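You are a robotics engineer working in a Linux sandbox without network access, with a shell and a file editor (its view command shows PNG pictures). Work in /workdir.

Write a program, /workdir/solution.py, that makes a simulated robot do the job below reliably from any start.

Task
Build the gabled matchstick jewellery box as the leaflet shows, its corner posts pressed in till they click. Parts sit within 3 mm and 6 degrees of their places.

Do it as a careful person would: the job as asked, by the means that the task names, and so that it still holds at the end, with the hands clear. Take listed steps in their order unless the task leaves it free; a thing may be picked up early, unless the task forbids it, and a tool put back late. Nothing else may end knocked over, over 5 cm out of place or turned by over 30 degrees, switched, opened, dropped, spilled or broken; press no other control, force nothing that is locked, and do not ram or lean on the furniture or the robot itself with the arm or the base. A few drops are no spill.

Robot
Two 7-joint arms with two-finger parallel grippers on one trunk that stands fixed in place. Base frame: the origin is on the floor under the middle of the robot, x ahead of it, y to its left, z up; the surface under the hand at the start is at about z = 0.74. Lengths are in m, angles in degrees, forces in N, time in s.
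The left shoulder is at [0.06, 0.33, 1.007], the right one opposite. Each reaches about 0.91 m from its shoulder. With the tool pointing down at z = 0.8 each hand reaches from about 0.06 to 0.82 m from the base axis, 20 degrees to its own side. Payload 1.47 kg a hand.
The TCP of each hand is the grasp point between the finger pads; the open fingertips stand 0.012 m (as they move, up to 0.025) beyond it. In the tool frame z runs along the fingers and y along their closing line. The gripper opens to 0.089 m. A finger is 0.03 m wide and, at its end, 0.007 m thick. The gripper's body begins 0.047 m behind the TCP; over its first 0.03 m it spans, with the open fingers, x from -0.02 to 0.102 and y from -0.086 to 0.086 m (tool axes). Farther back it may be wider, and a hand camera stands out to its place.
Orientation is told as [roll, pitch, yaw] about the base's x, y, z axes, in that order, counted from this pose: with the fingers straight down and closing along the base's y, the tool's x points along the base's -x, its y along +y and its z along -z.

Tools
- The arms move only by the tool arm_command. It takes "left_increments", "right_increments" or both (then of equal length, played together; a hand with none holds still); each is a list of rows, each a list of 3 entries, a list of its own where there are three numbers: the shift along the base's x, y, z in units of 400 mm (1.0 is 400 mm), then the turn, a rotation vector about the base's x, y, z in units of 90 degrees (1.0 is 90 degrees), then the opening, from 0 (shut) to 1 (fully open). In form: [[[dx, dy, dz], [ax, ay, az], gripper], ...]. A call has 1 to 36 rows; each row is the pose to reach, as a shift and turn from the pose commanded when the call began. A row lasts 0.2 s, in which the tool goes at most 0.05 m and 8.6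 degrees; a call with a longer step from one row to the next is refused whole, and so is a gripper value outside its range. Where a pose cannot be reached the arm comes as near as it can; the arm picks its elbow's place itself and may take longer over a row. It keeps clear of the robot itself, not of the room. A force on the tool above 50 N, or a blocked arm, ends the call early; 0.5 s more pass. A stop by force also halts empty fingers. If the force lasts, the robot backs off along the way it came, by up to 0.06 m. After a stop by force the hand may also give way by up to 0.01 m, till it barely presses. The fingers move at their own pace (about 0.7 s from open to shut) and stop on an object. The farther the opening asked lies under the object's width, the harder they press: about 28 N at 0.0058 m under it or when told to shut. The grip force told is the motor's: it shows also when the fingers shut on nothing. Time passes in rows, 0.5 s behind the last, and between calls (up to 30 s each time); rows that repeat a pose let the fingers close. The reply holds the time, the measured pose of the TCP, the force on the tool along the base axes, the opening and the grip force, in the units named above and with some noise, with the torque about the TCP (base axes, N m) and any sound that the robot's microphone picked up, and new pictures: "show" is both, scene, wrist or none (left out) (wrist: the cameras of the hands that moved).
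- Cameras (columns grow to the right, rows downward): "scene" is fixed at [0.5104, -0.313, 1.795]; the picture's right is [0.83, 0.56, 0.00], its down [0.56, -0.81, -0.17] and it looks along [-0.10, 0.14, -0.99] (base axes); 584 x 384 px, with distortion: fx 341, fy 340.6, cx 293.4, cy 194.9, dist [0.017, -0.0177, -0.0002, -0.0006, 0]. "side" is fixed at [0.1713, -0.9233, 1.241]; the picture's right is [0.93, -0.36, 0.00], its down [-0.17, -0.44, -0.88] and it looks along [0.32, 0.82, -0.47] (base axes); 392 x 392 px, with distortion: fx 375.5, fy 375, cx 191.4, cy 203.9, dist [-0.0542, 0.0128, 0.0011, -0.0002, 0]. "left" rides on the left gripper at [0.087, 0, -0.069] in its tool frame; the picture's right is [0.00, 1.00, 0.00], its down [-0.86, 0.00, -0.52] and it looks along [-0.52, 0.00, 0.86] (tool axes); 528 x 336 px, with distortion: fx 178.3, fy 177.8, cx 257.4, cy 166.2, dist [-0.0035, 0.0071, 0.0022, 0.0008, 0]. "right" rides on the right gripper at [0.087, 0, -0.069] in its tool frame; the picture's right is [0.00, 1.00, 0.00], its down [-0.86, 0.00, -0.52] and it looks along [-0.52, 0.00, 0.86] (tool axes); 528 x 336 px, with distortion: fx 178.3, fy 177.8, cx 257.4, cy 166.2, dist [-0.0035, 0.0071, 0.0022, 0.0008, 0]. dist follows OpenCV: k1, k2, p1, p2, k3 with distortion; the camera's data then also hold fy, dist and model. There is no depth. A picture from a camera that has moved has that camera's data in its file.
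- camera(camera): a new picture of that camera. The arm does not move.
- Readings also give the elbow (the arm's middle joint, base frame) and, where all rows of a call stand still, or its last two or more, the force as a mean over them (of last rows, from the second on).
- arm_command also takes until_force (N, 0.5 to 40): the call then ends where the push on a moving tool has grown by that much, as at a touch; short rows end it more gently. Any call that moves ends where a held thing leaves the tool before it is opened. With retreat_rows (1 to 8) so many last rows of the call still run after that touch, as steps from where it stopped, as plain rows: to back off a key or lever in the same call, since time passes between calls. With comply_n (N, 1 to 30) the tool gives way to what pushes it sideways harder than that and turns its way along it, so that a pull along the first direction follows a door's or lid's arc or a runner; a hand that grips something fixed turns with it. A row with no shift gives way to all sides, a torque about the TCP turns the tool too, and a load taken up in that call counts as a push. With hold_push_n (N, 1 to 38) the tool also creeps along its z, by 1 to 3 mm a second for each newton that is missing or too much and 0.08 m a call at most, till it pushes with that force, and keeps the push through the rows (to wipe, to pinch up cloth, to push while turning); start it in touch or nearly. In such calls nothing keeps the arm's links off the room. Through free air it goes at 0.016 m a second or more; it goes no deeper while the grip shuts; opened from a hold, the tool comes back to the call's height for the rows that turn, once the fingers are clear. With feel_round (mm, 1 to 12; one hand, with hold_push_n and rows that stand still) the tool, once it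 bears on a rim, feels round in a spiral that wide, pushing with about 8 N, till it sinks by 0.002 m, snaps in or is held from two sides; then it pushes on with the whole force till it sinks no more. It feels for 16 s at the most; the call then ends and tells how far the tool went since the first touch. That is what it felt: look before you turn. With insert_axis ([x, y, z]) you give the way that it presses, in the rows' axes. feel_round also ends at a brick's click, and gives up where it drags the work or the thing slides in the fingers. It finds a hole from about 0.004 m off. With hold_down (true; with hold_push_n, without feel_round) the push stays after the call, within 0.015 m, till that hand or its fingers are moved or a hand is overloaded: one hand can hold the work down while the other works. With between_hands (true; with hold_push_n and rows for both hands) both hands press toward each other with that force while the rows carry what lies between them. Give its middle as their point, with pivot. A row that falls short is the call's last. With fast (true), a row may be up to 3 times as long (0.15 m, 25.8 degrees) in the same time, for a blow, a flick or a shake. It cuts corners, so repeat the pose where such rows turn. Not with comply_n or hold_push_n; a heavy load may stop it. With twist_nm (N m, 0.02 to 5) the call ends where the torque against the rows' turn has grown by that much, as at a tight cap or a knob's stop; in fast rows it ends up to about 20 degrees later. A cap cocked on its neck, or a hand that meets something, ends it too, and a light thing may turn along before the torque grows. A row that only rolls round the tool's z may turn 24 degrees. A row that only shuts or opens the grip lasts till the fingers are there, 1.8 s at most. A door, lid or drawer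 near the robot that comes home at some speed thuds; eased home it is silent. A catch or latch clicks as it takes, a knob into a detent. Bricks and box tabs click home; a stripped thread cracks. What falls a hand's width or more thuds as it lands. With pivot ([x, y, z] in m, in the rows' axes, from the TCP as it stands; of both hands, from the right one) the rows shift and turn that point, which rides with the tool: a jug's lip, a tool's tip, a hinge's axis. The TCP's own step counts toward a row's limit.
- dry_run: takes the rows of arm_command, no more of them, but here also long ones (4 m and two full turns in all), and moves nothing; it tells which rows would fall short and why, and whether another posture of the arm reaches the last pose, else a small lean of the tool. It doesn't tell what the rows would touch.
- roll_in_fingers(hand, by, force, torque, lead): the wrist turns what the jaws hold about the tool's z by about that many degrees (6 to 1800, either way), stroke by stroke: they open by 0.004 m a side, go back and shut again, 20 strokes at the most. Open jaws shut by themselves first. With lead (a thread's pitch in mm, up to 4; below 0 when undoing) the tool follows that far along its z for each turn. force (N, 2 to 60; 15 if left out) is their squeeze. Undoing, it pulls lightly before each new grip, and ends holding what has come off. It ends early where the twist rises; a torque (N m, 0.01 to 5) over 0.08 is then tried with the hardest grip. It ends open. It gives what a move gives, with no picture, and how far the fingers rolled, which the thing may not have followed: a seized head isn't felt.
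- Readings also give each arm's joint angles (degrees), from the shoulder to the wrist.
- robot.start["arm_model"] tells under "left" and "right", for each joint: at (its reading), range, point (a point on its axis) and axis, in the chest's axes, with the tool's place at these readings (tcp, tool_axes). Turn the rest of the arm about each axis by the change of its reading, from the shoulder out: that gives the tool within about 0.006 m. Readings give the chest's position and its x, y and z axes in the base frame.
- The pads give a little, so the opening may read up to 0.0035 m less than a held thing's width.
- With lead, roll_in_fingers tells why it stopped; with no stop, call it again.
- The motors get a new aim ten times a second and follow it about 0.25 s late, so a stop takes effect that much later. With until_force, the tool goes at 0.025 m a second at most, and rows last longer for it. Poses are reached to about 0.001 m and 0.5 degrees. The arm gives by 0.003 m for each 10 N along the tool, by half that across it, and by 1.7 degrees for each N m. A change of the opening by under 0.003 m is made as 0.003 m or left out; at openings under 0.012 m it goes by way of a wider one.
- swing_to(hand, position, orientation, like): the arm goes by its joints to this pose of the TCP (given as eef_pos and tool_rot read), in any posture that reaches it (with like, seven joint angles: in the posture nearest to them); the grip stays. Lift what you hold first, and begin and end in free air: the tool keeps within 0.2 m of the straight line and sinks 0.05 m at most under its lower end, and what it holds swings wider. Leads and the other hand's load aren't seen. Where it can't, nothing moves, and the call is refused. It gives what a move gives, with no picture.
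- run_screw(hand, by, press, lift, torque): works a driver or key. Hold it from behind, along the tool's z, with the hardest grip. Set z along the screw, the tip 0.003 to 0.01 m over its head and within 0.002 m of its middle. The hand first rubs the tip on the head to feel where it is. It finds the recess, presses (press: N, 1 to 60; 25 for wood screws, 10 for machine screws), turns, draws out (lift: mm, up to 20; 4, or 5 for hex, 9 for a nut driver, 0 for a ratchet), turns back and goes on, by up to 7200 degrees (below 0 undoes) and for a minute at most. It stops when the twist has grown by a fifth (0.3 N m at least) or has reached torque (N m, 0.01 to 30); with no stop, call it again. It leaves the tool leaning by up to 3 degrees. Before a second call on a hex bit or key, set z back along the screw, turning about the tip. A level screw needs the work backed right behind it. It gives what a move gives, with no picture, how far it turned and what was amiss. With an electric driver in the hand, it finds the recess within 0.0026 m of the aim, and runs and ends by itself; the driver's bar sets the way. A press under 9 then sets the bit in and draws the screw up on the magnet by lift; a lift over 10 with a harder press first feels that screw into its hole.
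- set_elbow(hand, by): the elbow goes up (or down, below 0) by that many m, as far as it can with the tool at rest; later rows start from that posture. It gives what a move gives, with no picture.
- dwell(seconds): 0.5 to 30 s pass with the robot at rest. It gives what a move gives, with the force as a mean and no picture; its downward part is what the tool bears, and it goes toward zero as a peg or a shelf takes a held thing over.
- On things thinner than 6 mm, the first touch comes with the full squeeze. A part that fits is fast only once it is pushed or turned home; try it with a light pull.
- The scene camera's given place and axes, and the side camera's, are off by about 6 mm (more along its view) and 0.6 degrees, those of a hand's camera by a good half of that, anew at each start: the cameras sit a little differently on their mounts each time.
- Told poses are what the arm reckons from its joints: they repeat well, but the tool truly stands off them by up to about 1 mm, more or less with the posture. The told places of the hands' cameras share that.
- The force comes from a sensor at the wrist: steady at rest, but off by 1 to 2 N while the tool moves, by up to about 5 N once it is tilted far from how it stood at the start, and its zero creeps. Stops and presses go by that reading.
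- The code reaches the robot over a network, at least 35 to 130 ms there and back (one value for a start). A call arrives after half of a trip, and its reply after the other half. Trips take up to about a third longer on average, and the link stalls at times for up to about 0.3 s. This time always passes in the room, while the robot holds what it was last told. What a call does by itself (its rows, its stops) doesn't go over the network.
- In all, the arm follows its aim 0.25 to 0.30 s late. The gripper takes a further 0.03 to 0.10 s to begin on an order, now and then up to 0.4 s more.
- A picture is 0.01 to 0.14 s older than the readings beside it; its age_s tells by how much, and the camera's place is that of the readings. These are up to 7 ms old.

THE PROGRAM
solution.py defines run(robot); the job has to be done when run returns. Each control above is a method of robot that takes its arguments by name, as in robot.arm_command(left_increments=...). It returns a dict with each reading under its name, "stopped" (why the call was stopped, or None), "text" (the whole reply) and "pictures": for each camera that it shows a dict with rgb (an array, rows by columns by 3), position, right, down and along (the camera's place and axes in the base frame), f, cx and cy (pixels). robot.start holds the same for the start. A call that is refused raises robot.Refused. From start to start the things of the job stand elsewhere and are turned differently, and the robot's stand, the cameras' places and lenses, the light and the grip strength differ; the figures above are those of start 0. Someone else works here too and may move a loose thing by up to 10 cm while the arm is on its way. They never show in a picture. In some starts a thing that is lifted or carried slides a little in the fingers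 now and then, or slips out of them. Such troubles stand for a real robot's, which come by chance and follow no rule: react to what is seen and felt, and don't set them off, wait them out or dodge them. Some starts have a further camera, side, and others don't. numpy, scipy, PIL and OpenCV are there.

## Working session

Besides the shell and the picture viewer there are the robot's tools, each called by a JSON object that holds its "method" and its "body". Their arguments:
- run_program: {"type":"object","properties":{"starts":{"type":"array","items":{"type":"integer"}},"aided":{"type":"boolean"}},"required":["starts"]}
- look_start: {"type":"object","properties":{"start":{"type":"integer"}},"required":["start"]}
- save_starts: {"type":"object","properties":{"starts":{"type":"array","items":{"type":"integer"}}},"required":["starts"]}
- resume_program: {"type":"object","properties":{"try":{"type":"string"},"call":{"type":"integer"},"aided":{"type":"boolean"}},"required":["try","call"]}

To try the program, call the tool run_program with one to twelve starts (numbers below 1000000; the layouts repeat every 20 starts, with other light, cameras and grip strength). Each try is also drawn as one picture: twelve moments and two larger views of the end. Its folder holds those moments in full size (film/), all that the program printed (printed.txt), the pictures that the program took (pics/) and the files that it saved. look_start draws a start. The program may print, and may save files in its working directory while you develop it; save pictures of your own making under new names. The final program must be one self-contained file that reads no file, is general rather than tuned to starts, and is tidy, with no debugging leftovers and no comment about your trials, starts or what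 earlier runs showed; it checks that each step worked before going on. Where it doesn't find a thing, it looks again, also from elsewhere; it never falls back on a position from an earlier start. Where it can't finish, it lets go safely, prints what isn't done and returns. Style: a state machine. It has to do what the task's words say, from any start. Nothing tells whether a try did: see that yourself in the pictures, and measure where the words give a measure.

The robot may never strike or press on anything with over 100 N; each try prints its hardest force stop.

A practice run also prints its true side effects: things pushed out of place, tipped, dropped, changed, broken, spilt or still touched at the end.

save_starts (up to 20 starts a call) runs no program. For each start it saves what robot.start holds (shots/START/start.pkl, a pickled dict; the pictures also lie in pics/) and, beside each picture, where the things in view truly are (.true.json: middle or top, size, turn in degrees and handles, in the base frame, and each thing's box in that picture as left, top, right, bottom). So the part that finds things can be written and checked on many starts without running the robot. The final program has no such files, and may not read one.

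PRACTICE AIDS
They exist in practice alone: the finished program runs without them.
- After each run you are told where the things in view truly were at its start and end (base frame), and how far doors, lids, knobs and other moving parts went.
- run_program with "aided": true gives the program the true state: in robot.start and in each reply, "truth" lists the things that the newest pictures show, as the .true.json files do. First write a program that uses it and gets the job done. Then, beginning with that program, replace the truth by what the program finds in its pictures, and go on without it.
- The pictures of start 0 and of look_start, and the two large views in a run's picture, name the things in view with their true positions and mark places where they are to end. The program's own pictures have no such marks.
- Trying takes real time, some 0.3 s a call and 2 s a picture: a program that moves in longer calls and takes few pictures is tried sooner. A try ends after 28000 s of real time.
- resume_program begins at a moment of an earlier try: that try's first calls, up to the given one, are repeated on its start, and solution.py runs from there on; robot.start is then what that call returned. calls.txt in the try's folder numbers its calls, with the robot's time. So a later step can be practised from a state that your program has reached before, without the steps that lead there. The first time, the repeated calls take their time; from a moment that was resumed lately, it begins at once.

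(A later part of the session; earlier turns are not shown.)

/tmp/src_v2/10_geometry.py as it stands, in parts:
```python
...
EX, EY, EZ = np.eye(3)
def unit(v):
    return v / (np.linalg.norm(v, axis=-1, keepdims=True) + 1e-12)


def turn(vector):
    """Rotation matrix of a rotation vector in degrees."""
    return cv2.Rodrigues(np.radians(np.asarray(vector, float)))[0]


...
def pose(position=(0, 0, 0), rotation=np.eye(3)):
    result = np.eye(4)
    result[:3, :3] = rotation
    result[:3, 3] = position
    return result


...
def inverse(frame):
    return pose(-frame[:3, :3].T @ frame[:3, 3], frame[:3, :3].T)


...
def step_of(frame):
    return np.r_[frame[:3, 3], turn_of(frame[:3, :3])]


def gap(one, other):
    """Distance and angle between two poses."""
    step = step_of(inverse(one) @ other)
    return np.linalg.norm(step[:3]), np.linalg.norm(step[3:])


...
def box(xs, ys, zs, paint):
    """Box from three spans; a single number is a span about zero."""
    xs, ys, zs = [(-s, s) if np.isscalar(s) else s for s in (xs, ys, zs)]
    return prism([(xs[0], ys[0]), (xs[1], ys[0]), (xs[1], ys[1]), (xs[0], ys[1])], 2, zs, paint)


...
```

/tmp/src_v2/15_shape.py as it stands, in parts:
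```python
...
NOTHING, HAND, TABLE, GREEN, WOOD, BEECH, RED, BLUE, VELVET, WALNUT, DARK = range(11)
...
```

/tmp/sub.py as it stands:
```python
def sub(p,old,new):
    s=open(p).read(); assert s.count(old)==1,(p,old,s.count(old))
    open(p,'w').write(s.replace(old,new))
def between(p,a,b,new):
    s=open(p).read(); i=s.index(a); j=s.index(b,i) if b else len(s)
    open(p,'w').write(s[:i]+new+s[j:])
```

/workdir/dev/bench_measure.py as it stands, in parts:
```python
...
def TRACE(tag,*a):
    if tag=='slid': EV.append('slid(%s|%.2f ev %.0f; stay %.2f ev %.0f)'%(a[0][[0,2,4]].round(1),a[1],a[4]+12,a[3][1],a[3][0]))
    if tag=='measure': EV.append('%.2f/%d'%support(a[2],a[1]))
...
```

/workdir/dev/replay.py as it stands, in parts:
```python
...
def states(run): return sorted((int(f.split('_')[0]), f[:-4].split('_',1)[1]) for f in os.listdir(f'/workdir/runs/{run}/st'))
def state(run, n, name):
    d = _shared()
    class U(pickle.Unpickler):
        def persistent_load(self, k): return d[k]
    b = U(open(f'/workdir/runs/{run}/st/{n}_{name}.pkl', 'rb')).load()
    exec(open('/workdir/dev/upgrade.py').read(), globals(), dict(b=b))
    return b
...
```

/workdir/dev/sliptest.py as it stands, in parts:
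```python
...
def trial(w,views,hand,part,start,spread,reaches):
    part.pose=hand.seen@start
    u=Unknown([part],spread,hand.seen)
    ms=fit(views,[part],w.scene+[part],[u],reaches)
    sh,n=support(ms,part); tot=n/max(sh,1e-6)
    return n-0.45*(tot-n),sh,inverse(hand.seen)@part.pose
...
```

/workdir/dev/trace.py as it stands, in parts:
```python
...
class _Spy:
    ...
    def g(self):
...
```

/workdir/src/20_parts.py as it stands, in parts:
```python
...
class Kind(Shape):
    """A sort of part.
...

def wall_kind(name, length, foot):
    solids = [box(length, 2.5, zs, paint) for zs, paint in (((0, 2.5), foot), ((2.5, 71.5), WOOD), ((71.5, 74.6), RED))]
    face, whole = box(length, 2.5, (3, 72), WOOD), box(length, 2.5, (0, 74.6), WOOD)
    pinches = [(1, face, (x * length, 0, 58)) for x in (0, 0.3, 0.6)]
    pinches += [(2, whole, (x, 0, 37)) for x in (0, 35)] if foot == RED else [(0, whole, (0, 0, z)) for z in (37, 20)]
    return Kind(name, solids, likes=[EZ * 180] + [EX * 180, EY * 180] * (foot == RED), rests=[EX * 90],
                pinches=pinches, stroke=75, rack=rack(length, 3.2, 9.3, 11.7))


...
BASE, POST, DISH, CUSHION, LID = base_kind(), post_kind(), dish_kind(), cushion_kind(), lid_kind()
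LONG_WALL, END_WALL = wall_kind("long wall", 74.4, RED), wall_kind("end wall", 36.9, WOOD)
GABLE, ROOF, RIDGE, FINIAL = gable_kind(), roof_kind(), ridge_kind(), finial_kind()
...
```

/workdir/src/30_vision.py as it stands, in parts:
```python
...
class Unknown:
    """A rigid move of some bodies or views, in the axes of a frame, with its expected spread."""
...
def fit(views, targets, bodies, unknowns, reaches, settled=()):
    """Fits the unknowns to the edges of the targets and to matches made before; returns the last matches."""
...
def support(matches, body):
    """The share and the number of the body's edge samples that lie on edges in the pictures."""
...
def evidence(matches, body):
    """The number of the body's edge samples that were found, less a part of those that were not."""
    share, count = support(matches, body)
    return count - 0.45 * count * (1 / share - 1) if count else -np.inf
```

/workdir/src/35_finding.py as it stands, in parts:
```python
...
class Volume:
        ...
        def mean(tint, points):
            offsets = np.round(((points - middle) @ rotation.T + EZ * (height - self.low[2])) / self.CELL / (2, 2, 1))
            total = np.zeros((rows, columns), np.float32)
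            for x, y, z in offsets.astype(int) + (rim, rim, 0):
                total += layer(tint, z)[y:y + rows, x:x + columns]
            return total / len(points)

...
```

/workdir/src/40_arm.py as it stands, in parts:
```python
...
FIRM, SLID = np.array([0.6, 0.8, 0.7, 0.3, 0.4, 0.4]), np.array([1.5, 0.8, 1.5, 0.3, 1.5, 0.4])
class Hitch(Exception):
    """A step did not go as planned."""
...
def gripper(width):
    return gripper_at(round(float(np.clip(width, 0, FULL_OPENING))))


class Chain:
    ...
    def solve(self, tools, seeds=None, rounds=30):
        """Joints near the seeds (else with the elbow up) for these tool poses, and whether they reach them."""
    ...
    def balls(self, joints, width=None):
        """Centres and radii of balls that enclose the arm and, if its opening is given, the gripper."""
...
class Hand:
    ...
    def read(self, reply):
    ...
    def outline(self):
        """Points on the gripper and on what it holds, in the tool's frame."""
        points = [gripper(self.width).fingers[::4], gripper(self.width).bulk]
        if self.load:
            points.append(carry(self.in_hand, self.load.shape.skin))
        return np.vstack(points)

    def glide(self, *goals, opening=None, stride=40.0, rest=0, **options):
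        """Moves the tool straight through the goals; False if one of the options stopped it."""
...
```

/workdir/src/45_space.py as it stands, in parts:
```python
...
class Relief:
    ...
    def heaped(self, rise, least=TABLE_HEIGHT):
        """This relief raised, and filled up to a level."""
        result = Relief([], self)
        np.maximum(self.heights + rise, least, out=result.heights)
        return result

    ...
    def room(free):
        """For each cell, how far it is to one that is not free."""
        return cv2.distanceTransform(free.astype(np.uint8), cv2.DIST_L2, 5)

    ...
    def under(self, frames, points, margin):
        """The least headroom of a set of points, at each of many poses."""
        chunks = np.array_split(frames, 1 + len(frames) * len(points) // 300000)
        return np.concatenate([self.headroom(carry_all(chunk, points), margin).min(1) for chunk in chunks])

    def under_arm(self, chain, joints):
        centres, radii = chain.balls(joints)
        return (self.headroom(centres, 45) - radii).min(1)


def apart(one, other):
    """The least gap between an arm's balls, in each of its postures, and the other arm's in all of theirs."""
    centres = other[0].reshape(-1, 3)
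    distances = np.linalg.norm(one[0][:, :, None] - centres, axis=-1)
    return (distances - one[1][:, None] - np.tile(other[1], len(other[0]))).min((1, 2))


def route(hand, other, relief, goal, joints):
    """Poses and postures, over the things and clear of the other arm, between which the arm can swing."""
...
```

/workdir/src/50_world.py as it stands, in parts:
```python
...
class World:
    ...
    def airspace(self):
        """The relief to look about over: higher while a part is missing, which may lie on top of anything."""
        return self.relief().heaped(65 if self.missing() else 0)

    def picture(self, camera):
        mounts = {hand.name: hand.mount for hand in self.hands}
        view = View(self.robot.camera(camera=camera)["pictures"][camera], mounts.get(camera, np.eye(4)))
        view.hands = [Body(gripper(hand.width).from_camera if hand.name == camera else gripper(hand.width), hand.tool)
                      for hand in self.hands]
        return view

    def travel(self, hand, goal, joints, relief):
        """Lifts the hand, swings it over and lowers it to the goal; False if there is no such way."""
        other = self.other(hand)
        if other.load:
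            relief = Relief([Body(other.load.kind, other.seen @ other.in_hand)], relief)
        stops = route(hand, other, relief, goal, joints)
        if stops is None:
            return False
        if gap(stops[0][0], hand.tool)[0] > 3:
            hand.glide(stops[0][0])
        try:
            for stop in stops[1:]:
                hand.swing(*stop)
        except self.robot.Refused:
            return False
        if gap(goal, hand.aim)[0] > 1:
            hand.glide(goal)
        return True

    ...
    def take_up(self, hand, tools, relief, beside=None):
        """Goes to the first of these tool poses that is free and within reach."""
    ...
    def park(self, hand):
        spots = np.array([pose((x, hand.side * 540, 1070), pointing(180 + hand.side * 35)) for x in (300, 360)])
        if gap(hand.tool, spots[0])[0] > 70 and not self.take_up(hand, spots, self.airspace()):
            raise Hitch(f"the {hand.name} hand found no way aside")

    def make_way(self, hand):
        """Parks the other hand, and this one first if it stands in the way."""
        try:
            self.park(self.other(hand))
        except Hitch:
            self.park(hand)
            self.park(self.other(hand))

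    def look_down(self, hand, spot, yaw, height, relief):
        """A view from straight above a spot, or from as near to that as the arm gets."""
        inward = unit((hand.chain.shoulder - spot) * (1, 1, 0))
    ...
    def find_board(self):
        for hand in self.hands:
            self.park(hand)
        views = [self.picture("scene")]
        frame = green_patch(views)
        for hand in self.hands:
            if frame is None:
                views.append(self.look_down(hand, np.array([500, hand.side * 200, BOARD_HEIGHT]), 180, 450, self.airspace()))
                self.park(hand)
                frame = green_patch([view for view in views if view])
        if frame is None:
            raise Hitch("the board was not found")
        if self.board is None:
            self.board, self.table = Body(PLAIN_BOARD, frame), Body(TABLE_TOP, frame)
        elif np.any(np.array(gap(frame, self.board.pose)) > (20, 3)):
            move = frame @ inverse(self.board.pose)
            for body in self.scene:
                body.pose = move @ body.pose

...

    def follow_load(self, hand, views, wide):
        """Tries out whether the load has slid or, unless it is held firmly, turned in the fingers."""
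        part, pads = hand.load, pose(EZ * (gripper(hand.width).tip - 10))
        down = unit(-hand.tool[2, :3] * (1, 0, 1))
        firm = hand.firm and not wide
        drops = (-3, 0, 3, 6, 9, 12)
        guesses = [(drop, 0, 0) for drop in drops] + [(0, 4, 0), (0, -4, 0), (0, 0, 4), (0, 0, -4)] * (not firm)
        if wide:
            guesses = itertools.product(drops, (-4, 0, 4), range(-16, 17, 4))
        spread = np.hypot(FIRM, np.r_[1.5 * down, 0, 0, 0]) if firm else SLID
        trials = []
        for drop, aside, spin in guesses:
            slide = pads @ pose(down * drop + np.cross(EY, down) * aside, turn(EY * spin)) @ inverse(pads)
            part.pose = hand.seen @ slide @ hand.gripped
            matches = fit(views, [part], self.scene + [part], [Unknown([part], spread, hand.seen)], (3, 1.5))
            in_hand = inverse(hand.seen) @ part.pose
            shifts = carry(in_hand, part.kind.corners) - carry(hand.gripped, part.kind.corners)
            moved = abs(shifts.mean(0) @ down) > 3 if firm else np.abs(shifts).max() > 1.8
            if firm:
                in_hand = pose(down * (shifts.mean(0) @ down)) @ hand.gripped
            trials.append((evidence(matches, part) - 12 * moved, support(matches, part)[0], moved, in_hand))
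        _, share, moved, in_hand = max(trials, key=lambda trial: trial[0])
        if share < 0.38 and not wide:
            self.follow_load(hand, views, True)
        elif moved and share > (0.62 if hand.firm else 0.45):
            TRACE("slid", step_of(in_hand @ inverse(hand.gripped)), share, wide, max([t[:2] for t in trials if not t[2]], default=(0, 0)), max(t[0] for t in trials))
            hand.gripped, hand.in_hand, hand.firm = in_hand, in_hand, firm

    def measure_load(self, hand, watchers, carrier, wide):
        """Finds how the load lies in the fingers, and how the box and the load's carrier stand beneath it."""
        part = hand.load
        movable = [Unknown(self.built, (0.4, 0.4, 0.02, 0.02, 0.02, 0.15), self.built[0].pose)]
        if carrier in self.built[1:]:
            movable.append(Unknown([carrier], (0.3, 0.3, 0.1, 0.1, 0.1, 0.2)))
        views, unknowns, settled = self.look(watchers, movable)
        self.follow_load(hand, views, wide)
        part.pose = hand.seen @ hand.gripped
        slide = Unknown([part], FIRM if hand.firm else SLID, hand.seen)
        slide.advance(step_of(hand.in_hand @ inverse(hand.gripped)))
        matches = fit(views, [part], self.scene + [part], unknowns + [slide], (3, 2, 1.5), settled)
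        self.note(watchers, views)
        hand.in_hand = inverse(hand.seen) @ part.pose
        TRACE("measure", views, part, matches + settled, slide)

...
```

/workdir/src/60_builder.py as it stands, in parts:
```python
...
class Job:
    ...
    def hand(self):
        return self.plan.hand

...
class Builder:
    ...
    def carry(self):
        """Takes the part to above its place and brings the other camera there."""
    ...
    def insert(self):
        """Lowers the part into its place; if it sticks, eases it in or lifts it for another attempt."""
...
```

```bash
cd /workdir && python - <<'EOF'
import sys; sys.path.insert(0,'/tmp')
from sub import *
sub('src/20_parts.py','''def wall_kind(name, length, foot):
    solids = [box(length, 2.5, zs, paint) for zs, paint in (((0, 2.5), foot), ((2.5, 71.5), WOOD), ((71.5, 74.6), RED))]
    face, whole = box(length, 2.5, (3, 72), WOOD), box(length, 2.5, (0, 74.6), WOOD)
    pinches = [(1, face, (x * length, 0, 58)) for x in (0, 0.3, 0.6)]
    pinches += [(2, whole, (x, 0, 37)) for x in (0, 35)] if foot == RED else [(0, whole, (0, 0, z)) for z in (37, 20)]
    return Kind(name, solids, likes=[EZ * 180] + [EX * 180, EY * 180] * (foot == RED), rests=[EX * 90],
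                pinches=pinches, stroke=75, rack=rack(length, 3.2, 9.3, 11.7))
''','''def wall_kind(name, length):
    solids = [box(length, 2.5, zs, paint) for zs, paint in (((0, 3), RED), ((3, 71.6), WOOD), ((71.6, 74.6), RED))]
    face, whole = box(length, 2.5, (3, 72), WOOD), box(length, 2.5, (0, 74.6), WOOD)
    pinches = [(1, face, (x * length, 0, 58)) for x in (0, 0.3, 0.6)] + [(2, whole, (0, 0, 37))]
    pinches += [(2, whole, (35, 0, 37))] if length > 40 else [(0, whole, (0, 0, z)) for z in (37, 54)]
    return Kind(name, solids, likes=[EX * 180, EY * 180, EZ * 180], rests=[EX * 90], pinches=pinches, stroke=75,
                rack=rack(length, 3.2, 9.3, 11.7))
''')
sub('src/20_parts.py','wall_kind("long wall", 74.4, RED), wall_kind("end wall", 36.9, WOOD)','wall_kind("long wall", 74.4), wall_kind("end wall", 36.9)')
EOF
grep -h -B1 -A1 "^    slid" runs/019*/log.txt runs/020*/log.txt | grep -v "^--" | grep -v align | cut -c1-170 | head -90; python dev/bench_measure.py end_wall,long_wall 020_start2 020_start1 020_start13 020_start15
```

```text
    slid [ 1.19  0.7  -1.09  0.38  0.58 -0.13] 0.6160714285714286 False
    measure share 0.59 n 134 slide [ 0.4  0.  -0.4  0.1 -0.4 -0.1] off [-0.15  2.92 25.09] [0.2  0.4  0.39]  006_measure.jpg
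    slid [ 0.4   0.26  0.23  0.16  1.56 -0.08] 0.6232558139534884 False
    measure share 0.62 n 141 slide [-0.1  0.   0.2  0.1  0.4 -0.1] off [ 0.12  0.63 10.79] [ 2.21  0.31 -0.1 ]  007_measure.jpg
    slid [-1.61  0.2  -4.24 -0.24 -0.56 -0.03] 0.5635593220338984 True
    measure share 0.57 n 137 slide [ 0.5  0.1 -0.3 -0.1 -0.2 -0.1] off [-3.88 -5.49 16.58] [-1.2   0.28 -0.12]  008_measure.jpg
    slid [ 0.92 -0.11 -0.3  -0.09  1.   -0.09] 0.5545851528384279 False
    measure share 0.57 n 138 slide [ 0.5 -0.  -0.2  0.   0.7 -0.1] off [-0.13  1.71 12.01] [ 2.26 -0.17  0.01]  009_measure.jpg
    slid [-0.04  0.1  -3.81  0.15 -0.23  0.06] 0.4458874458874459 False
    measure share 0.48 n 108 slide [-0.7 -0.   0.2  0.1  0.7  0.1] off [-4.02 -2.08 16.71] [ 0.89 -0.09 -0.3 ]  011_measure.jpg
    measure share 0.51 n 87 slide [-0.1  0.6  0.1 -0.   0.4 -0.1] off [ 0.07 -0.53 37.84] [-0.17  0.13  0.09] true-seen [0.2 0.7 0.8] tilt 0 031_measure.jpg
    slid [ 0.21  0.63  4.49 -0.06  0.92 -0.09] 0.3696969696969697 False
    measure share 0.24 n 36 slide [-0.1  0.1  1.3 -0.   0.1 -0. ] off [-0.05  0.81  7.07] [-0.49 -0.15 -0.14] true-seen [0.3 0.6 6.6] tilt 1 032_measure.jpg
    slid [-4.02 -0.03  0.55 -0.01 15.55  0.04] 0.38513513513513514 True
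    measure share 0.35 n 52 slide [-0.3  0.   0.6  0.   0.8 -0.1] off [ 0.1  -3.76 13.67] [-16.32   0.11  -0.17] true-seen [0.1 4.1 5. ] tilt 1 033_measure.jpg
    slid [-4.22 -0.2  -0.81 -0.   -1.28  0.04] 0.41007194244604317 False
    measure share 0.41 n 58 slide [ 0.8  0.  -0.9  0.  -1.3  0.1] off [-0.93  4.62 40.28] [-1.28 -0.29 -0.38] true-seen [ 0.3 -1.5  3.3] tilt 13 034_measure.jpg
    slid [ 2.46  0.18 -2.05  0.01 -4.67 -0.1 ] 0.3732394366197183 False
    measure share 0.43 n 62 slide [ 1.1  0.  -1.   0.  -2.  -0. ] off [-2.39  4.53 57.43] [ 4.11 -0.22 -0.13] true-seen [0.5 0.8 0.2] tilt 13 035_measure.jpg
    slid [  0.99  -0.17   4.62   0.07 -14.15  -0.1 ] 0.4444444444444444 True
    measure share 0.37 n 45 slide [-0.3  0.   0.2  0.   0.9 -0. ] off [-0.14  5.41  8.8 ] [11.14 -0.22  0.28] true-seen [ 0.3 -5.9  4.8] tilt 9 036_measure.jpg
    slid [-0.58 -0.14 -0.7   0.01  5.36 -0.05] 0.47794117647058826 False
    measure share 0.43 n 43 slide [ 1.5  0.1 -2.1  0.   2.7 -0. ] off [-0.27 -5.1  14.72] [-7.34  0.27  0.18] true-seen [0.5 0.5 3.9] tilt 3 037_measure.jpg
    slid [ 1.95 -0.17 -1.55  0.09 -0.78 -0.18] 0.39855072463768115 False
    measure share 0.40 n 54 slide [ 0.9 -0.1 -1.1  0.1  0.3 -0.1] off [ 0.51  0.12 13.64] [ 3.47 -0.04  0.  ] true-seen [-0.3 -0.7  2. ] tilt 5 038_measure.jpg
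    slid [-0.09  1.03 -1.05 -0.63  0.21  0.19] 0.6563981042654028 False
    measure share 0.68 n 288 slide [-0.   0.1  0.3 -0.4  0.1  0. ] off [ 0.26  0.91 88.79] [ 0.14 -1.17  0.13] true-seen [-0.9  1.  -0.3] tilt 0 041_measure.jpg
    slid [ 0.73  1.64 -0.68  0.02 -0.68  0.28] 0.8039702233250621 False
    measure share 0.82 n 333 slide [-0.2  0.1  0.   0.2  0.2  0. ] off [ 1.37 -0.36 21.75] [ 0.29  0.86 -0.12] true-seen [-0.5  1.   0.1] tilt 1 074_measure.jpg
    measure share 0.66 n 138 slide [ 0.3  0.2  0.5  0.1 -0.2  0.1] off [-0.69  1.38 23.21] [-0.11  0.08 -0.04]  002_measure.jpg
    slid [-0.47  0.4   1.75  0.15  0.91 -0.02] 0.6384976525821596 False
    measure share 0.63 n 129 slide [-0.3  0.   0.7  0.1  0.2  0. ] off [ 0.11 -0.15  9.57] [1.26 0.28 0.06]  003_measure.jpg
    measure share 0.59 n 119 slide [-0.8  1.2  0.   0.3 -0.1  0.1] off [ 0.29 -0.59 23.49] [0.35 0.25 0.16]  006_measure.jpg
    slid [-3.66  1.07  2.61  0.29  4.02  0.07] 0.6 False
    measure share 0.59 n 123 slide [-0.4  0.   0.3  0.   0.1 -0. ] off [-1.16  0.24  9.29] [ 0.1  -4.23  0.14]  007_measure.jpg
    slid [-0.42  0.75  2.6   0.16  0.12 -0.06] 0.6473214285714286 False
    measure share 0.65 n 152 slide [ 0.2  0.1 -0.1  0.  -0.1 -0.2] off [ 0.04  0.43 22.08] [0.21 0.21 0.27]  006_measure.jpg
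    measure share 0.53 n 78 slide [-0.4 -0.2  0.  -0.   0.6  0.1] off [ 0.48  0.03 37.72] [-0.56 -0.1  -0.11] true-seen [-0.1 -0.6  1.1] tilt 0 027_measure.jpg
    slid [-1.46  0.38  1.77 -0.    5.44 -0.04] 0.5 False
    measure share 0.42 n 42 slide [-1.  -0.2  1.2  0.1  0.1 -0.2] off [-0.05  0.03  9.86] [-4.8  -0.32  0.26] true-seen [ 0.4 -1.5  3. ] tilt 1 028_measure.jpg
    measure share 0.86 n 1377 slide [ 0.4  1.  -0.2  0.  -0.1  0.4] off [ 0.54  0.34 19.8 ] [ 0.2  -0.03 -0.33] true-seen [-0.1 -0.  -0.1] tilt 0 053_measure.jpg
    slid [ 0.7   1.12 -0.38  0.04  0.    0.49] 0.8634441087613293 False
    measure share 0.86 n 1430 slide [-0.   0.2 -0.1  0.  -0.  -0. ] off [-1.07 -0.21  6.76] [-0.12  0.36  0.15] true-seen [-0.6 -0.4 -0.1] tilt 0 054_measure.jpg
    slid [ 0.69  1.26 -1.42  0.08 -0.42  0.42] 0.7290209790209791 False
    measure share 0.72 n 412 slide [ 0.  -0.   0.1  0.2  0.   0.1] off [-0.56 -0.44 30.14] [ 0.45  0.06 -0.21] true-seen [ 1.1 -0.9 -0.8] tilt 1 074_measure.jpg
    measure share 0.57 n 21 slide [ 1.7  0.3 -1.5 -0.   0.1 -0. ] off [-2.41  2.63 29.91] [0.32 0.44 0.19] true-seen [0.5 0.4 0.3] tilt 4 078_measure.jpg
    slid [ 2.77  0.36 -1.46 -0.03 -3.98 -0.01] 0.7045454545454546 False
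    measure share 0.73 n 33 slide [ 0.1  0.  -0.2 -0.   0.1  0. ] off [ 0.28  0.71 13.81] [-3.93  0.07  0.12] true-seen [ 0.6 -0.8  0.4] tilt 3 079_measure.jpg
    measure share 0.70 n 164 slide [-0.1 -0.  -0.3  0.  -0.1 -0. ] off [-0.16  1.1  24.25] [0.29 0.23 0.09]  010_measure.jpg
    slid [-3.42 -0.11  1.67 -0.13  3.8   0.05] 0.6338582677165354 False
    measure share 0.62 n 157 slide [-0.8 -0.1  0.7 -0.   0.7  0.2] off [-2.22  0.2   8.57] [-0.45 -4.95 -0.12]  011_measure.jpg
    measure share 0.49 n 166 slide [ 0.5 -0.4  0.2 -0.1  0.1 -0.3] off [ 0.87  0.09 98.05] [-0.02 -0.05  0.21] true-seen [-0.   0.2  1.1] tilt 0 019_measure.jpg
    slid [ 0.02 -0.27  4.2   0.12 -0.67 -0.01] 0.48026315789473684 False
    measure share 0.48 n 139 slide [-0.1 -0.   0.1  0.   0.4  0.1] off [-0.3 -0.1  8.4] [ 0.29  0.33 -0.19] true-seen [ 0.  -0.7  0.7] tilt 0 020_measure.jpg
    slid [ 0.26  0.98  4.56 -0.06 -0.41  0.11] 0.672514619883041 False
    measure share 0.61 n 109 slide [-0.2  0.   0.4 -0.   0.1 -0. ] off [ 0.21 -0.55 33.75] [-0.45 -0.28 -0.02] true-seen [ 0.5  0.4 -0.1] tilt 1 028_measure.jpg
    slid [-0.    1.34  1.79  0.08  0.43  0.07] 0.745 False
    measure share 0.73 n 436 slide [ 0.1  0.  -0.5  0.  -0.4 -0. ] off [-0.16 -0.65 27.16] [-0.11 -0.1  -0.  ] true-seen [ 0.3  0.1 -0. ] tilt 0 071_measure.jpg
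    measure share 0.50 n 72 slide [-0.   0.2 -0.7  0.1 -0.1 -0.1] off [ 0.09 -0.08 39.57] [ 0.13  0.29 -0.2 ] true-seen [-0.5 -0.5  0.1] tilt 0 026_measure.jpg
    slid [-0.02  0.    4.89  0.    0.    0.  ] 0.7142857142857143 False (np.float64(31.15), np.float64(0.46715328467153283)) 41.300000000000004
    measure share 0.70 n 62 slide [ 0.1 -0.3  0.  -0.1  0.1 -0.2] off [-0.53 -0.17  7.09] [ 0.06 -0.06  0.27] true-seen [-0.7 -0.3  0.6] tilt 0 027_measure.jpg
    measure share 0.58 n 90 slide [ 0.1  0.7 -0.3 -0.1  0.7 -0. ] off [ 0.08 -1.99 39.26] [-0.81  0.07  0.25] true-seen [-0.3  1.2  0.5] tilt 0 026_measure.jpg
    slid [-3.3   0.39  4.29 -0.01  9.02  0.13] 0.6379310344827587 True (np.float64(21.25), np.float64(0.4230769230769231)) 43.099999999999994
    measure share 0.52 n 46 slide [-0.   0.   0.1  0.1  0.6  0. ] off [-0.11  0.39  8.  ] [-8.9  -0.1  -0.05] true-seen [-0.   0.8  4.8] tilt 1 027_measure.jpg
    measure share 0.91 n 31 slide [ 0.   1.1 -1.3 -0.   0.3  0. ] off [ 1.31  0.38 20.25] [ 0.03 -0.37 -0.06] true-seen [ 0.7 -0.4 -0.1] tilt 92 074_measure.jpg
    slid [ 0.29  0.44 -2.42 -0.02  0.07  0.05] 0.6764705882352942 False (0, 0) 6.050000000000001
    measure share 0.71 n 24 slide [-0.   0.1  0.1 -0.  -0.   0. ] off [0.75 0.83 4.32] [ 0.01  0.34 -0.11] true-seen [ 0.2 -0.8 -1.2] tilt 92 075_measure.jpg
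    slid [-0.58 -0.9  -0.28  0.99  0.08  0.63] 0.8244803695150116 True (np.float64(200.0), np.float64(0.6296296296296297)) 310.8
    measure share 0.88 n 384 slide [-0.1 -0.1 -0.   0.6  0.  -0. ] off [ 0.02  0.43 78.61] [ 0.   -0.87  0.24] true-seen [-0.9  0.4 -0.1] tilt 1 036_measure.jpg
    slid [-7.14  0.   12.41  0.    0.    0.  ] 0.7053571428571429 False (np.float64(4.100000000000001), np.float64(0.3333333333333333)) 52.150000000000006
    measure share 0.70 n 78 slide [-0.4 -0.3 -0.2 -0.   0.1  0.1] off [ 0.38 -0.04 74.74] [ 0.02  0.09 -0.19] true-seen [-0.6  1.4  0.7] tilt 0 040_measure.jpg
    slid [ 0.23 -0.49 -1.85  0.11 -0.13  0.17] 0.6372549019607843 True (0, 0) 84.69999999999999
    measure share 0.63 n 129 slide [ 0.  -0.  -0.   0.1  0.   0.1] off [ 0.04  0.13 78.73] [ 0.24 -0.09 -0.12] true-seen [-1.8  0.3 -0.2] tilt 0 049_measure.jpg
    slid [-1.87  0.   10.31  0.    0.    0.  ] 0.6705882352941176 False (np.float64(51.599999999999994), np.float64(0.41818181818181815)) 165.59999999999997
    measure share 0.67 n 223 slide [-0.7  0.1 -0.   0.2 -0.   0.1] off [ 0.47 -0.6  11.02] [ 0.42 -0.09  0.14] true-seen [-0.7  1.  -0.4] tilt 0 062_measure.jpg
    slid [ 3.39  0.09  0.99  0.01 -2.48  0.32] 0.6868421052631579 True (np.float64(180.95000000000002), np.float64(0.6784660766961652)) 195.45000000000002
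    measure share 0.69 n 251 slide [-2.5  0.1 -0.3  0.2  1.5 -0. ] off [ 0.95  0.15 10.37] [ 0.05  1.12 -0.04] true-seen [-2.4  1.2 -0.9] tilt 0 063_measure.jpg
start2 392 0 long wall 0.84/401 new-old [-0.   0.1 -0.2] err [ 1.5 -0.5 -0.6]
start2 392 1 long wall 0.82/379 new-old [ 0.   0.1 -0.2] err [ 1.  -0.4  0.4]
start2 436 0 long wall 0.89/396 new-old [-0.2  0.  -0.1] err [ 1.1 -0.9 -0.6]
start2 436 1 long wall 0.89/383 new-old [-0.1 -0.  -0.1] err [ 0.9 -0.9  0.1]
start2 452 0 long wall 0.89/385 new-old [-0.3 -0.   0. ] err [ 0.6 -0.4  0.1]
start2 460 0 long wall slid([ 0.2  0.2 -0.2]|0.90 ev 371; stay 0.80 ev 310) 0.91/397 new-old [-0.1 -0.  -0.2] err [ 1.1 -0.9 -0.7]
start2 491 0 end wall 0.17/32 new-old [-0.4 -1.3 14.6] err [ 0.2 -2.7 13.9]
start2 491 1 end wall 0.18/34 new-old [-0.4 -1.3 14.8] err [-0.7 -2.2 14.7]
start2 505 0 end wall 0.60/98 new-old [-0.1 -0.1  0.1] err [ 0.5 -1.4 -0.7]
start2 515 0 end wall 0.52/90 new-old [-0.3 -0.2  0. ] err [-0.2 -1.1 -0.2]
start2 525 0 end wall 0.53/90 new-old [-0.1 -0.1  0.1] err [-0.3 -1.4 -0. ]
start2 560 0 end wall 0.63/160 new-old [0.  0.2 0. ] err [ 0.8 -0.9 -0.2]
start2 560 1 end wall 0.66/162 new-old [-0.   0.1  0. ] err [ 1.5 -0.1  0.3]
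start2 579 0 end wall 0.68/166 new-old [ 0.1  0.1 -0.1] err [ 1.9 -0.2  0.1]
start2 589 0 end wall 0.67/164 new-old [-0.   0.1  0.1] err [ 1.  -0.2  0.2]
start2 596 0 end wall 0.65/160 new-old [0.1 0.1 0. ] err [ 1.7 -0.6 -0.1]
start1 372 0 long wall 0.75/477 new-old [-0.2  0.1  0.1] err [ 1.   0.9 -0. ]
start1 372 1 long wall 0.71/442 new-old [-0.1  0.  -0.1] err [-0.   1.1 -0.1]
start1 413 0 long wall 0.69/420 new-old [-0.4 -0.1  0.3] err [ 1.3  0.4 -0.3]
start1 413 1 long wall 0.82/513 new-old [-0.1 -0.  -0.1] err [ 0.7  0.5 -0.4]
start1 487 0 end wall 0.55/137 new-old [ 0.1 -0.3  0.2] err [ 1.1 -0.7  0.3]
start1 487 1 end wall 0.53/131 new-old [-0.1 -0.4  0.1] err [ 0.7 -0.3  0.4]
start1 534 0 end wall 0.87/238 new-old [0.  0.  0.2] err [0.2 1.  0.4]
start1 534 1 end wall 0.65/173 new-old [-0.  -0.   0.2] err [0.7 0.7 0.2]
start13 398 0 long wall 0.75/504 new-old [0. 0. 0.] err [ 0.8 -1.  -0.2]
start13 398 1 long wall 0.66/446 new-old [ 0. -0.  0.] err [ 0.9 -1.2 -0.8]
start13 436 0 long wall 0.91/568 new-old [-0.  -0.1  0.1] err [ 1.4 -0.6 -0.5]
start13 436 1 long wall 0.92/567 new-old [ 0.  -0.   0.2] err [ 0.9 -0.5  0.1]
start13 479 0 end wall 0.56/151 new-old [0.1 0.1 0.2] err [ 1.2 -1.2 -0.5]
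start13 479 1 end wall 0.57/155 new-old [0.1 0.2 0.2] err [ 0.9 -0.6  0.2]
start13 520 0 end wall 0.71/154 new-old [ 0.3 -0.   0.2] err [ 0.4 -0.8 -0.1]
start13 520 1 end wall 0.56/138 new-old [0.1 0.3 0.1] err [ 0.6 -1.1 -0. ]
start15 366 0 long wall 0.78/381 new-old [-0.1  0.1 -0. ] err [ 0.8 -1.2 -0.6]
start15 366 1 long wall 0.86/472 new-old [ 0.   0.  -0.1] err [ 0.6 -0.5 -0.1]
start15 406 0 long wall 0.69/453 new-old [0.  0.  0.1] err [ 0.5  0.  -0.4]
start15 406 1 long wall 0.66/414 new-old [-0.1  0.   0. ] err [ 0.3  0.3 -0.2]
start15 448 0 end wall 0.87/155 new-old [-0.1 -0.2  0.2] err [-0.3 -1.1  0.3]
start15 448 1 end wall 0.87/152 new-old [-0.2 -0.3  0.4] err [ 0.2 -0.6  0.1]
start15 487 0 end wall 0.52/157 new-old [-0.2  0.4  0.3] err [ 0.5 -0.3 -0.8]
start15 487 1 end wall 0.60/136 new-old [-0.2  0.5  0.1] err [ 0.5  0.5 -0.2]
40 median [0.75 0.7  0.26] >2mm 2
```

```bash
cd /workdir && python - <<'EOF'
import sys; sys.path.insert(0,'/tmp')
from sub import *
W='src/50_world.py'
sub(W,'''        stops = route(hand, other, relief, goal, joints)
''','''        stops = hand.load and route(hand, other, relief.heaped(12), goal, joints)
        stops = stops or route(hand, other, relief, goal, joints)
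''')
sub(W,'''        if gap(hand.tool, spots[0])[0] > 70 and not self.take_up(hand, spots, self.airspace()):
            raise Hitch(f"the {hand.name} hand found no way aside")
''','''        if gap(hand.tool, spots[0])[0] > 70 and not (self.take_up(hand, spots, self.airspace())
                                                     or self.take_up(hand, spots, self.relief())):
            raise Hitch(f"the {hand.name} hand found no way aside")

    def back_off(self, hand):
        """Moves a hand that is hemmed in a short way to where it has more room."""
        other, relief, options = self.other(hand), self.relief(spaces=()), []
        obstacle = other.chain.balls(other.joints, other.width)
        for way in itertools.product((-1, 0, 1), (-1, 0, 1), (0.1, 1)):
            tools = np.array([pose(unit(np.array(way)) * length) @ hand.tool for length in range(0, 61, 10)])
            joints, good = hand.chain.solve(tools, hand.joints)
            rooms = np.array([relief.under(tools, hand.outline(), 6), relief.under_arm(hand.chain, joints) + 20,
                              apart(hand.chain.balls(joints, hand.width), obstacle), 3 * hand.chain.room(joints)])
            if good.all() and np.all(rooms >= np.minimum(rooms[:, :1], 10)):
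                options.append((np.minimum(rooms[:, -1], 80).sum(), tools[-1]))
        if options:
            hand.glide(max(options, key=lambda option: option[0])[1], stride=15)
''')
sub(W,'''        """Parks the other hand, and this one first if it stands in the way."""
        try:
            self.park(self.other(hand))
        except Hitch:
            self.park(hand)
            self.park(self.other(hand))
''','''        """Parks the other hand, and this one first if it stands in the way."""
        other = self.other(hand)
        for _ in range(3):
            if self.park(other) or self.park(hand) and self.park(other):
                return
            self.back_off(other)
            self.back_off(hand)
        raise Hitch(f"the {other.name} hand found no way aside")
''')
sub(W,'''        if gap(hand.tool, spots[0])[0] > 70 and not (self.take_up(hand, spots, self.airspace())
                                                     or self.take_up(hand, spots, self.relief())):
            raise Hitch(f"the {hand.name} hand found no way aside")
''','''        return (gap(hand.tool, spots[0])[0] < 70 or self.take_up(hand, spots, self.airspace())
                or self.take_up(hand, spots, self.relief()))
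''')
sub(W,'''        for hand in self.hands:
            self.park(hand)
        views = [self.picture("scene")]
''','''        for hand in self.hands:
            self.make_way(hand)
        views = [self.picture("scene")]
''')
sub(W,'''                self.park(hand)
                frame = green_patch''','''                self.make_way(self.other(hand))
                frame = green_patch''')
between(W,'    def follow_load(self','    def measure_load(self','''    def follow_load(self, hand, views, wide, drops=range(-3, 13, 3)):
        """Tries out whether the load has slid or, unless it is held firmly, turned in the fingers."""
        part, pads = hand.load, pose(EZ * (gripper(hand.width).tip - 10))
        down = unit(-hand.tool[2, :3] * (1, 0, 1))
        firm = hand.firm and not wide
        guesses = [(drop, 0, 0) for drop in drops] + [(0, 4, 0), (0, -4, 0), (0, 0, 4), (0, 0, -4)] * (not firm)
        if wide:
            guesses = itertools.product(drops, (-4, 0, 4), range(-16, 17, 4))
        spread = np.hypot(FIRM, np.r_[1.5 * down, 0, 0, 0]) if firm else SLID
        trials = []
        for drop, aside, spin in guesses:
            slide = pads @ pose(down * drop + np.cross(EY, down) * aside, turn(EY * spin)) @ inverse(pads)
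            part.pose = hand.seen @ slide @ hand.gripped
            matches = fit(views, [part], self.scene + [part], [Unknown([part], spread, hand.seen)], (3, 1.5))
            in_hand = inverse(hand.seen) @ part.pose
            shifts = carry(in_hand, part.kind.corners) - carry(hand.gripped, part.kind.corners)
            moved = abs(shifts.mean(0) @ down) > 3 if firm else np.abs(shifts).max() > 1.8
            if firm:
                in_hand = pose(down * (shifts.mean(0) @ down)) @ hand.gripped
            trials.append((evidence(matches, part) - 12 * moved, support(matches, part)[0], moved, in_hand))
        _, share, moved, in_hand = max(trials, key=lambda trial: trial[0])
        if share < 0.42 and max(drops) < 15:
            self.follow_load(hand, views, not firm, range(-3, 25, 3))
        elif moved and share > (0.55 if hand.firm else 0.45):
            TRACE("slid", step_of(in_hand @ inverse(hand.gripped)), share, wide, max([t[:2] for t in trials if not t[2]], default=(0, 0)), max(t[0] for t in trials))
            hand.gripped, hand.in_hand, hand.firm = in_hand, in_hand, firm

''')
EOF
grep -n "park(" src/*.py; (python dev/bench_measure.py all 020_start2 020_start1 019_start0 019_start5 > /tmp/b1.txt &  python dev/bench_measure.py all 020_start13 020_start15 019_start7 019_start9 > /tmp/b2.txt; wait); cat /tmp/b1.txt /tmp/b2.txt
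```

```text
src/50_world.py:108:    def park(self, hand):
src/50_world.py:131:            if self.park(other) or self.park(hand) and self.park(other):
start2 460 0 long wall slid([ 0.2  0.2 -0.2]|0.90 ev 371; stay 0.80 ev 310) 0.91/397 new-old [-0.1 -0.  -0.2] err [ 1.1 -0.9 -0.7]
start2 491 0 end wall 0.17/32 new-old [-0.4 -1.3 14.6] err [ 0.2 -2.7 13.9]
start2 491 1 end wall slid([-7.2 12.4  0. ]|0.56 ev 59; stay 0.18 ev -33) 0.53/92 new-old [-0.1 -0.2  0. ] err [-0.4 -1.1 -0.1]
start2 715 0 gable slid([-2.  10.8  0. ]|0.67 ev 174; stay 0.40 ev 42) 0.66/217 new-old [-0.3 -0.1  0.1] err [ 0.4 -1.1  0.5]
start2 721 0 gable 0.66/220 new-old [-1.2 -0.1  0.2] err [ 1.2 -1.3  1.1]
start1 327 1 cushion slid([-0.   4.6  0. ]|0.73 ev 53; stay 0.47 ev 32) 0.68/59 new-old [ 0.  0. -0.] err [ 0.7  0.3 -0.6]
start0 109 1 post 0.61/124 new-old [ 0.1 -1.7  0.1] err 
start0 130 0 post slid([ 1.  -4.3 -1. ]|0.49 ev 55; stay 0.32 ev 4) 0.62/135 new-old [-0.   0.2  0.1] err 
start0 151 0 post slid([ 0.1 -3.8  0.2]|0.51 ev 54; stay 0.38 ev 20) 0.54/105 new-old [-0.  -0.3 -0.3] err 
start0 375 1 cushion 0.23/25 new-old [0.1 0.3 6.5] err [-0.2 -0.3 -0.1]
start0 375 2 cushion 0.32/34 new-old [-0.2  3.4  5.3] err [-0.3 -0.7  0.3]
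start0 402 0 cushion 0.27/36 new-old [-0.5 -2.1 -3.4] err [-0.8 -0.6 -6.7]
start0 412 0 cushion slid([ 2.3 -1.9 -4.6]|0.52 ev 38; stay 0.44 ev 24) 0.53/68 new-old [ 0.2  0.4 -0.5] err [-0.3 -0.4 -0.7]
start0 412 1 cushion slid([  0.6   5.5 -15.4]|0.47 ev 27; stay 0.35 ev 7) 0.30/26 new-old [-0.2  0.8 -0.6] err [-0.5  6.7 -5.4]
start0 412 2 cushion slid([ 0.6 -2.5  5.3]|0.53 ev 37; stay 0.43 ev 21) 0.51/53 new-old [1.  1.6 0.2] err [ 0.5  1.1 -3.7]
start0 412 3 cushion 0.47/48 new-old [-0.2  0.3 -0.6] err [ 0.1  1.  -2.6]
start0 524 1 long wall 0.80/282 new-old [-1.  -0.2  0.4] err [-0.4 -1.5  0.2]
start0 618 0 end wall 0.57/133 new-old [ 0.1 -0.6  0.3] err [-0.2 -2.6 -0.3]
start0 632 0 end wall 0.63/128 new-old [-0.1 -1.  -0. ] err [ 0.1 -2.4 -0.5]
start5 66 1 post 0.67/127 new-old [-0.   0.3  1.3] err 
start5 111 1 post 0.64/108 new-old [ 1. -0.  2.] err 
start5 111 2 post 0.68/121 new-old [1.1 0.  1.6] err 
116 median [0.43 0.69 0.37] >2mm 7
start13 295 0 dish 0.72/200 new-old [ 0. -0.  0.] err [ 0.1 -2.1 -0.6]
start13 335 1 cushion 0.38/47 new-old [-0.   0.1  4.7] err [-0.  -0.7 -0.1]
start13 335 2 cushion 0.65/85 new-old [ 0.3 -0.5  5. ] err [-0.1 -0.9 -0.3]
start15 840 1 finial slid([ 2.3 -2.5 -3.1]|0.77 ev 23; stay 0.00 ev 0) 0.78/28 new-old [-0.2 -0.4 -0.2] err [-0.4  0.4  1. ]
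start7 114 0 post 0.57/120 new-old [-0.1  0.1  1.8] err 
start7 114 1 post 0.61/123 new-old [-0.1  0.4  1.4] err 
start7 354 1 cushion 0.37/50 new-old [ 0.1 -0.2  3.2] err [-0.3  1.3  0.2]
start7 354 2 cushion 0.51/64 new-old [0.2 0.1 2.6] err [-0.4  1.1 -0.1]
start7 542 0 end wall slid([ 0.1 -0.6 -0.7]|0.68 ev 104; stay 0.59 ev 78) 0.60/122 new-old [-0.1 -1.7  0. ] err [-0.2 -1.5 -0.4]
start7 542 1 end wall 0.52/134 new-old [-0.1 -1.6  0. ] err [-0.1 -1.3  0. ]
start7 911 1 finial slid([ 0.9 -2.9  3.8]|0.63 ev 19; stay 0.42 ev 7) 0.76/28 new-old [ 0.2  0.8 -0.1] err [-0.4  1.6 -0.5]
start9 198 1 post 0.64/127 new-old [ 1.9 -0.   2.7] err 
start9 198 2 post 0.70/144 new-old [ 1.5 -0.   1.5] err 
start9 294 1 dish slid([0.  4.4 0. ]|0.70 ev 150; stay 0.42 ev 43) 0.72/181 new-old [ 0.  -0.1  0. ] err [ 0.   0.6 -0.7]
start9 384 0 cushion slid([-0.   5.9  0. ]|0.76 ev 91; stay 0.47 ev 33) 0.71/102 new-old [ 0.  -0.  -0.3] err [-0.5 -0.4 -0.2]
start9 680 1 gable 0.78/249 new-old [1.  0.1 0. ] err [ 0.9  0.9 -1.1]
start9 696 0 gable 0.77/253 new-old [ 1.   0.1 -0.1] err [ 0.8  0.7 -0.6]
146 median [0.4  0.59 0.36] >2mm 1
```

```bash
cd /workdir && python - <<'EOF'
import sys; sys.path.insert(0,'/tmp')
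from sub import *
W='src/50_world.py'
sub(W,'''        if share < 0.42 and max(drops) < 15:
            self.follow_load(hand, views, not firm, range(-3, 25, 3))
        elif moved and share > (0.55 if hand.firm else 0.45):
''','''        unmoved = max([trial[1] for trial in trials if not trial[2]], default=0)
        if share < 0.42 and max(drops) < 15:
            self.follow_load(hand, views, not firm, range(-3, 25, 3))
        elif moved and share > np.clip(unmoved + 0.25 * hand.firm, 0.45, 0.6):
''')
EOF
python dev/bench_measure.py end_wall,cushion 020_start2 019_start0 020_start13 | grep -i "slid\|491\|cush"; cat > /tmp/t1.py <<'EOF'
exec(open('/workdir/dev/replay.py').read())
for run in ('020_start2','020_start1'):
    n=[n for n,s in states(run) if s=='inspect'][-1]
    b=state(run,n,'inspect'); w=b.world
    for h in w.hands:
        h.glide=lambda g,**k: print('glide',h.name,g[:3,3]-h.tool[:3,3])
        t=time.time(); w.back_off(h); print(time.time()-t)
EOF
python /tmp/t1.py; awk '/approach finial/{f=1} f' runs/020_start15/log.txt | grep -v "grasp\|carry\|choose\|release\|^#.*verify\|^#.*insert" | cut -c1-190
```

```text
start2 346 0 cushion 0.55/78 new-old [ 0. -0. -0.] err [ 0.1 -1.   0.4]
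start2 346 1 cushion 0.44/54 new-old [ 0. -0.  0.] err [ 0.  -0.6 -0.7]
start2 491 0 end wall slid([-7.3 12.7  0. ]|0.53 ev 52; stay 0.17 ev -37) 0.53/83 new-old [-0.2 -0.2 -0. ] err [ 0.4 -1.6 -0.7]
start2 491 1 end wall 0.52/90 new-old [-0.1 -0.2 -0. ] err [-0.4 -1.1 -0.1]
start0 375 0 cushion 0.51/77 new-old [-0.1 -0.   0.1] err [-0.3 -0.7 -0.7]
start0 375 1 cushion 0.23/25 new-old [0.1 0.3 6.5] err [-0.2 -0.3 -0.1]
start0 375 2 cushion 0.32/34 new-old [-0.2  3.4  5.3] err [-0.3 -0.7  0.3]
start0 402 0 cushion 0.27/36 new-old [-0.5 -2.1 -3.4] err [-0.8 -0.6 -6.7]
start0 412 0 cushion slid([ 2.3 -1.9 -4.6]|0.52 ev 38; stay 0.44 ev 24) 0.53/68 new-old [ 0.2  0.4 -0.5] err [-0.3 -0.4 -0.7]
start0 412 1 cushion slid([  0.6   5.5 -15.4]|0.47 ev 27; stay 0.35 ev 7) 0.30/26 new-old [-0.2  0.8 -0.6] err [-0.5  6.7 -5.4]
start0 412 2 cushion slid([ 0.6 -2.5  5.3]|0.53 ev 37; stay 0.43 ev 21) 0.51/53 new-old [1.  1.6 0.2] err [ 0.5  1.1 -3.7]
start0 412 3 cushion 0.47/48 new-old [-0.2  0.3 -0.6] err [ 0.1  1.  -2.6]
start13 335 0 cushion 0.58/88 new-old [-0.  -0.1  0. ] err [ 0.3 -1.3 -0.5]
start13 335 1 cushion 0.38/47 new-old [-0.   0.1  4.7] err [-0.  -0.7 -0.1]
start13 335 2 cushion 0.65/85 new-old [ 0.3 -0.5  5. ] err [-0.1 -0.9 -0.3]
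glide left [-42.32  42.32   4.23]
0.12523913383483887
glide right [-42.43   0.    42.43]
0.1721937656402588
glide left [-59.7    0.     5.97]
0.0927884578704834
glide right [  0.   -42.43  42.43]
0.16351675987243652
#827 2030s approach finial right cost 0.6 lean 1/0 w 23 open 39/39 at [ 415. -249.  747.] to [500.  11. 759.] STOP
    pick finial share 0.97 col 0.97 off [-0.63 -0.25 -0.31] [ 0.65 -0.31 -0.4 ] shift [ 1.02  0.52 -0.24] true-seen [ 1.4 -0.3  0.3] tilt 90 073_pick.jpg
#840 2074s align watchers 2
    measure share 0.91 n 31 slide [ 0.   1.1 -1.3 -0.   0.3  0. ] off [ 1.31  0.38 20.25] [ 0.03 -0.37 -0.06] true-seen [ 0.7 -0.4 -0.1] tilt 92 074_measure.jpg
    slid [ 0.29  0.44 -2.42 -0.02  0.07  0.05] 0.6764705882352942 False (0, 0) 6.050000000000001
    measure share 0.71 n 24 slide [-0.   0.1  0.1 -0.  -0.   0. ] off [0.75 0.83 4.32] [ 0.01  0.34 -0.11] true-seen [ 0.2 -0.8 -1.2] tilt 92 075_measure.jpg
    insert h 1.20 F [-1.8 -1.5  4. ] M [0.01 0.   0.  ] lat [ 0.28 -0.09]
#858 2119s inspect 
#872 2144s approach finial left cost 5.2 lean 50/40 w 16 open 32/32 at [500.  -0. 759.] to [ 669. -133.  913.]
    pick finial share 1.00 col 0.97 off [ 0.12 -0.2  -0.54] [ 0.54 -0.06  0.31] shift [0.17 0.59 0.52] true-seen [ 0.   0.4 -0.3] tilt 90 076_pick.jpg
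#889 2194s align watchers 2
    measure share 0.63 n 17 slide [ 0.8 -0.  -0.9 -0.  -0.1  0. ] off [ 0.83  1.22 33.87] [-0.31 -0.05  0.14] true-seen [-0.4 -0.6 -0.2] tilt 1 077_measure.jpg
    measure share 0.70 n 19 slide [ 0.8 -0.  -0.7 -0.   0.   0. ] off [ 0.02  0.04 12.89] [-0.3  -0.   -0.36] true-seen [-0.6 -0.4 -1. ] tilt 1 078_measure.jpg
    insert h 8.93 F [-0.1  0.3  0.5] M [-0.02 -0.01  0.01] lat [ 0.12 -0.07]
    insert h 6.49 F [-0.2 -0.1 -0.1] M [ 0.   -0.01  0.02] lat [0.02 0.05]
    insert h 3.70 F [-0.3  0.  -0.1] M [ 0.   -0.02  0.02] lat [ 0.02 -0.06]
    insert h -0.00 F [-0.1  0.   0.1] M [0. 0. 0.] lat [ 0.32 -0.07]
    insert h -0.13 F [-0.3  0.1  2.8] M [-0.02  0.    0.01] lat [ 0.67 -0.43]
    verify finial share 0.81 col 0.00 off [-0.3  -0.89  0.14] [1.59 0.19 0.22] shift [ 0.23  0.55 -0.09] true-seen [-0.3  0.5 -1.3] tilt 0 079_verify.jpg
#912 2254s approach finial right cost 1.6 lean 7/10 w 16 open 32/32 at [ 441. -420.  763.] to [668. -17. 912.]
    pick finial share 0.77 col 0.95 off [ 0.63 -0.52 -0.  ] [ 0.  -0.   0.1] shift [ 0.92 -0.29 -0.1 ] true-seen [ 0.1  1.2 -0.4] tilt 0 080_pick.jpg
#930 2294s align watchers 2
    measure share 0.75 n 21 slide [ 0.2  1.2  0.2 -0.  -0.  -0. ] off [ 0.53 -1.26 24.96] [-0.26 -0.11 -0.1 ] true-seen [-0.5  0.7 -0.9] tilt 3 081_measure.jpg
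    measure share 0.79 n 22 slide [ 0.1  1.1  0.  -0.  -0.  -0. ] off [-0.38 -0.22 13.14] [-0.31 -0.06 -0.03] true-seen [-0.7  0.4 -1.1] tilt 3 082_measure.jpg
    insert h 8.24 F [-0.3 -0.1  0. ] M [ 0.01 -0.03 -0.01] lat [ 0.38 -0.39]
    insert h 6.24 F [-0.3 -0.1 -0.1] M [ 0.02 -0.02 -0.01] lat [ 0.18 -0.49]
    insert h 3.34 F [-0.3  0.1 -0.3] M [ 0.   -0.03 -0.01] lat [ 0.23 -0.59]
    insert h 0.84 F [0.1 0.1 1.9] M [-0.02  0.03  0.  ] lat [ 0.53 -0.29]
    verify finial share 0.72 col 0.00 off [0.1  1.05 0.23] [ 2.03 -0.38  0.12] shift [ 1.72 -0.3   0.42] true-seen [-0.2 -0.9 -1.1] tilt 0 083_verify.jpg
#952 2345s check 
#952 2345s inspect 
#965 2370s finish 
END #966 2375s left []
```

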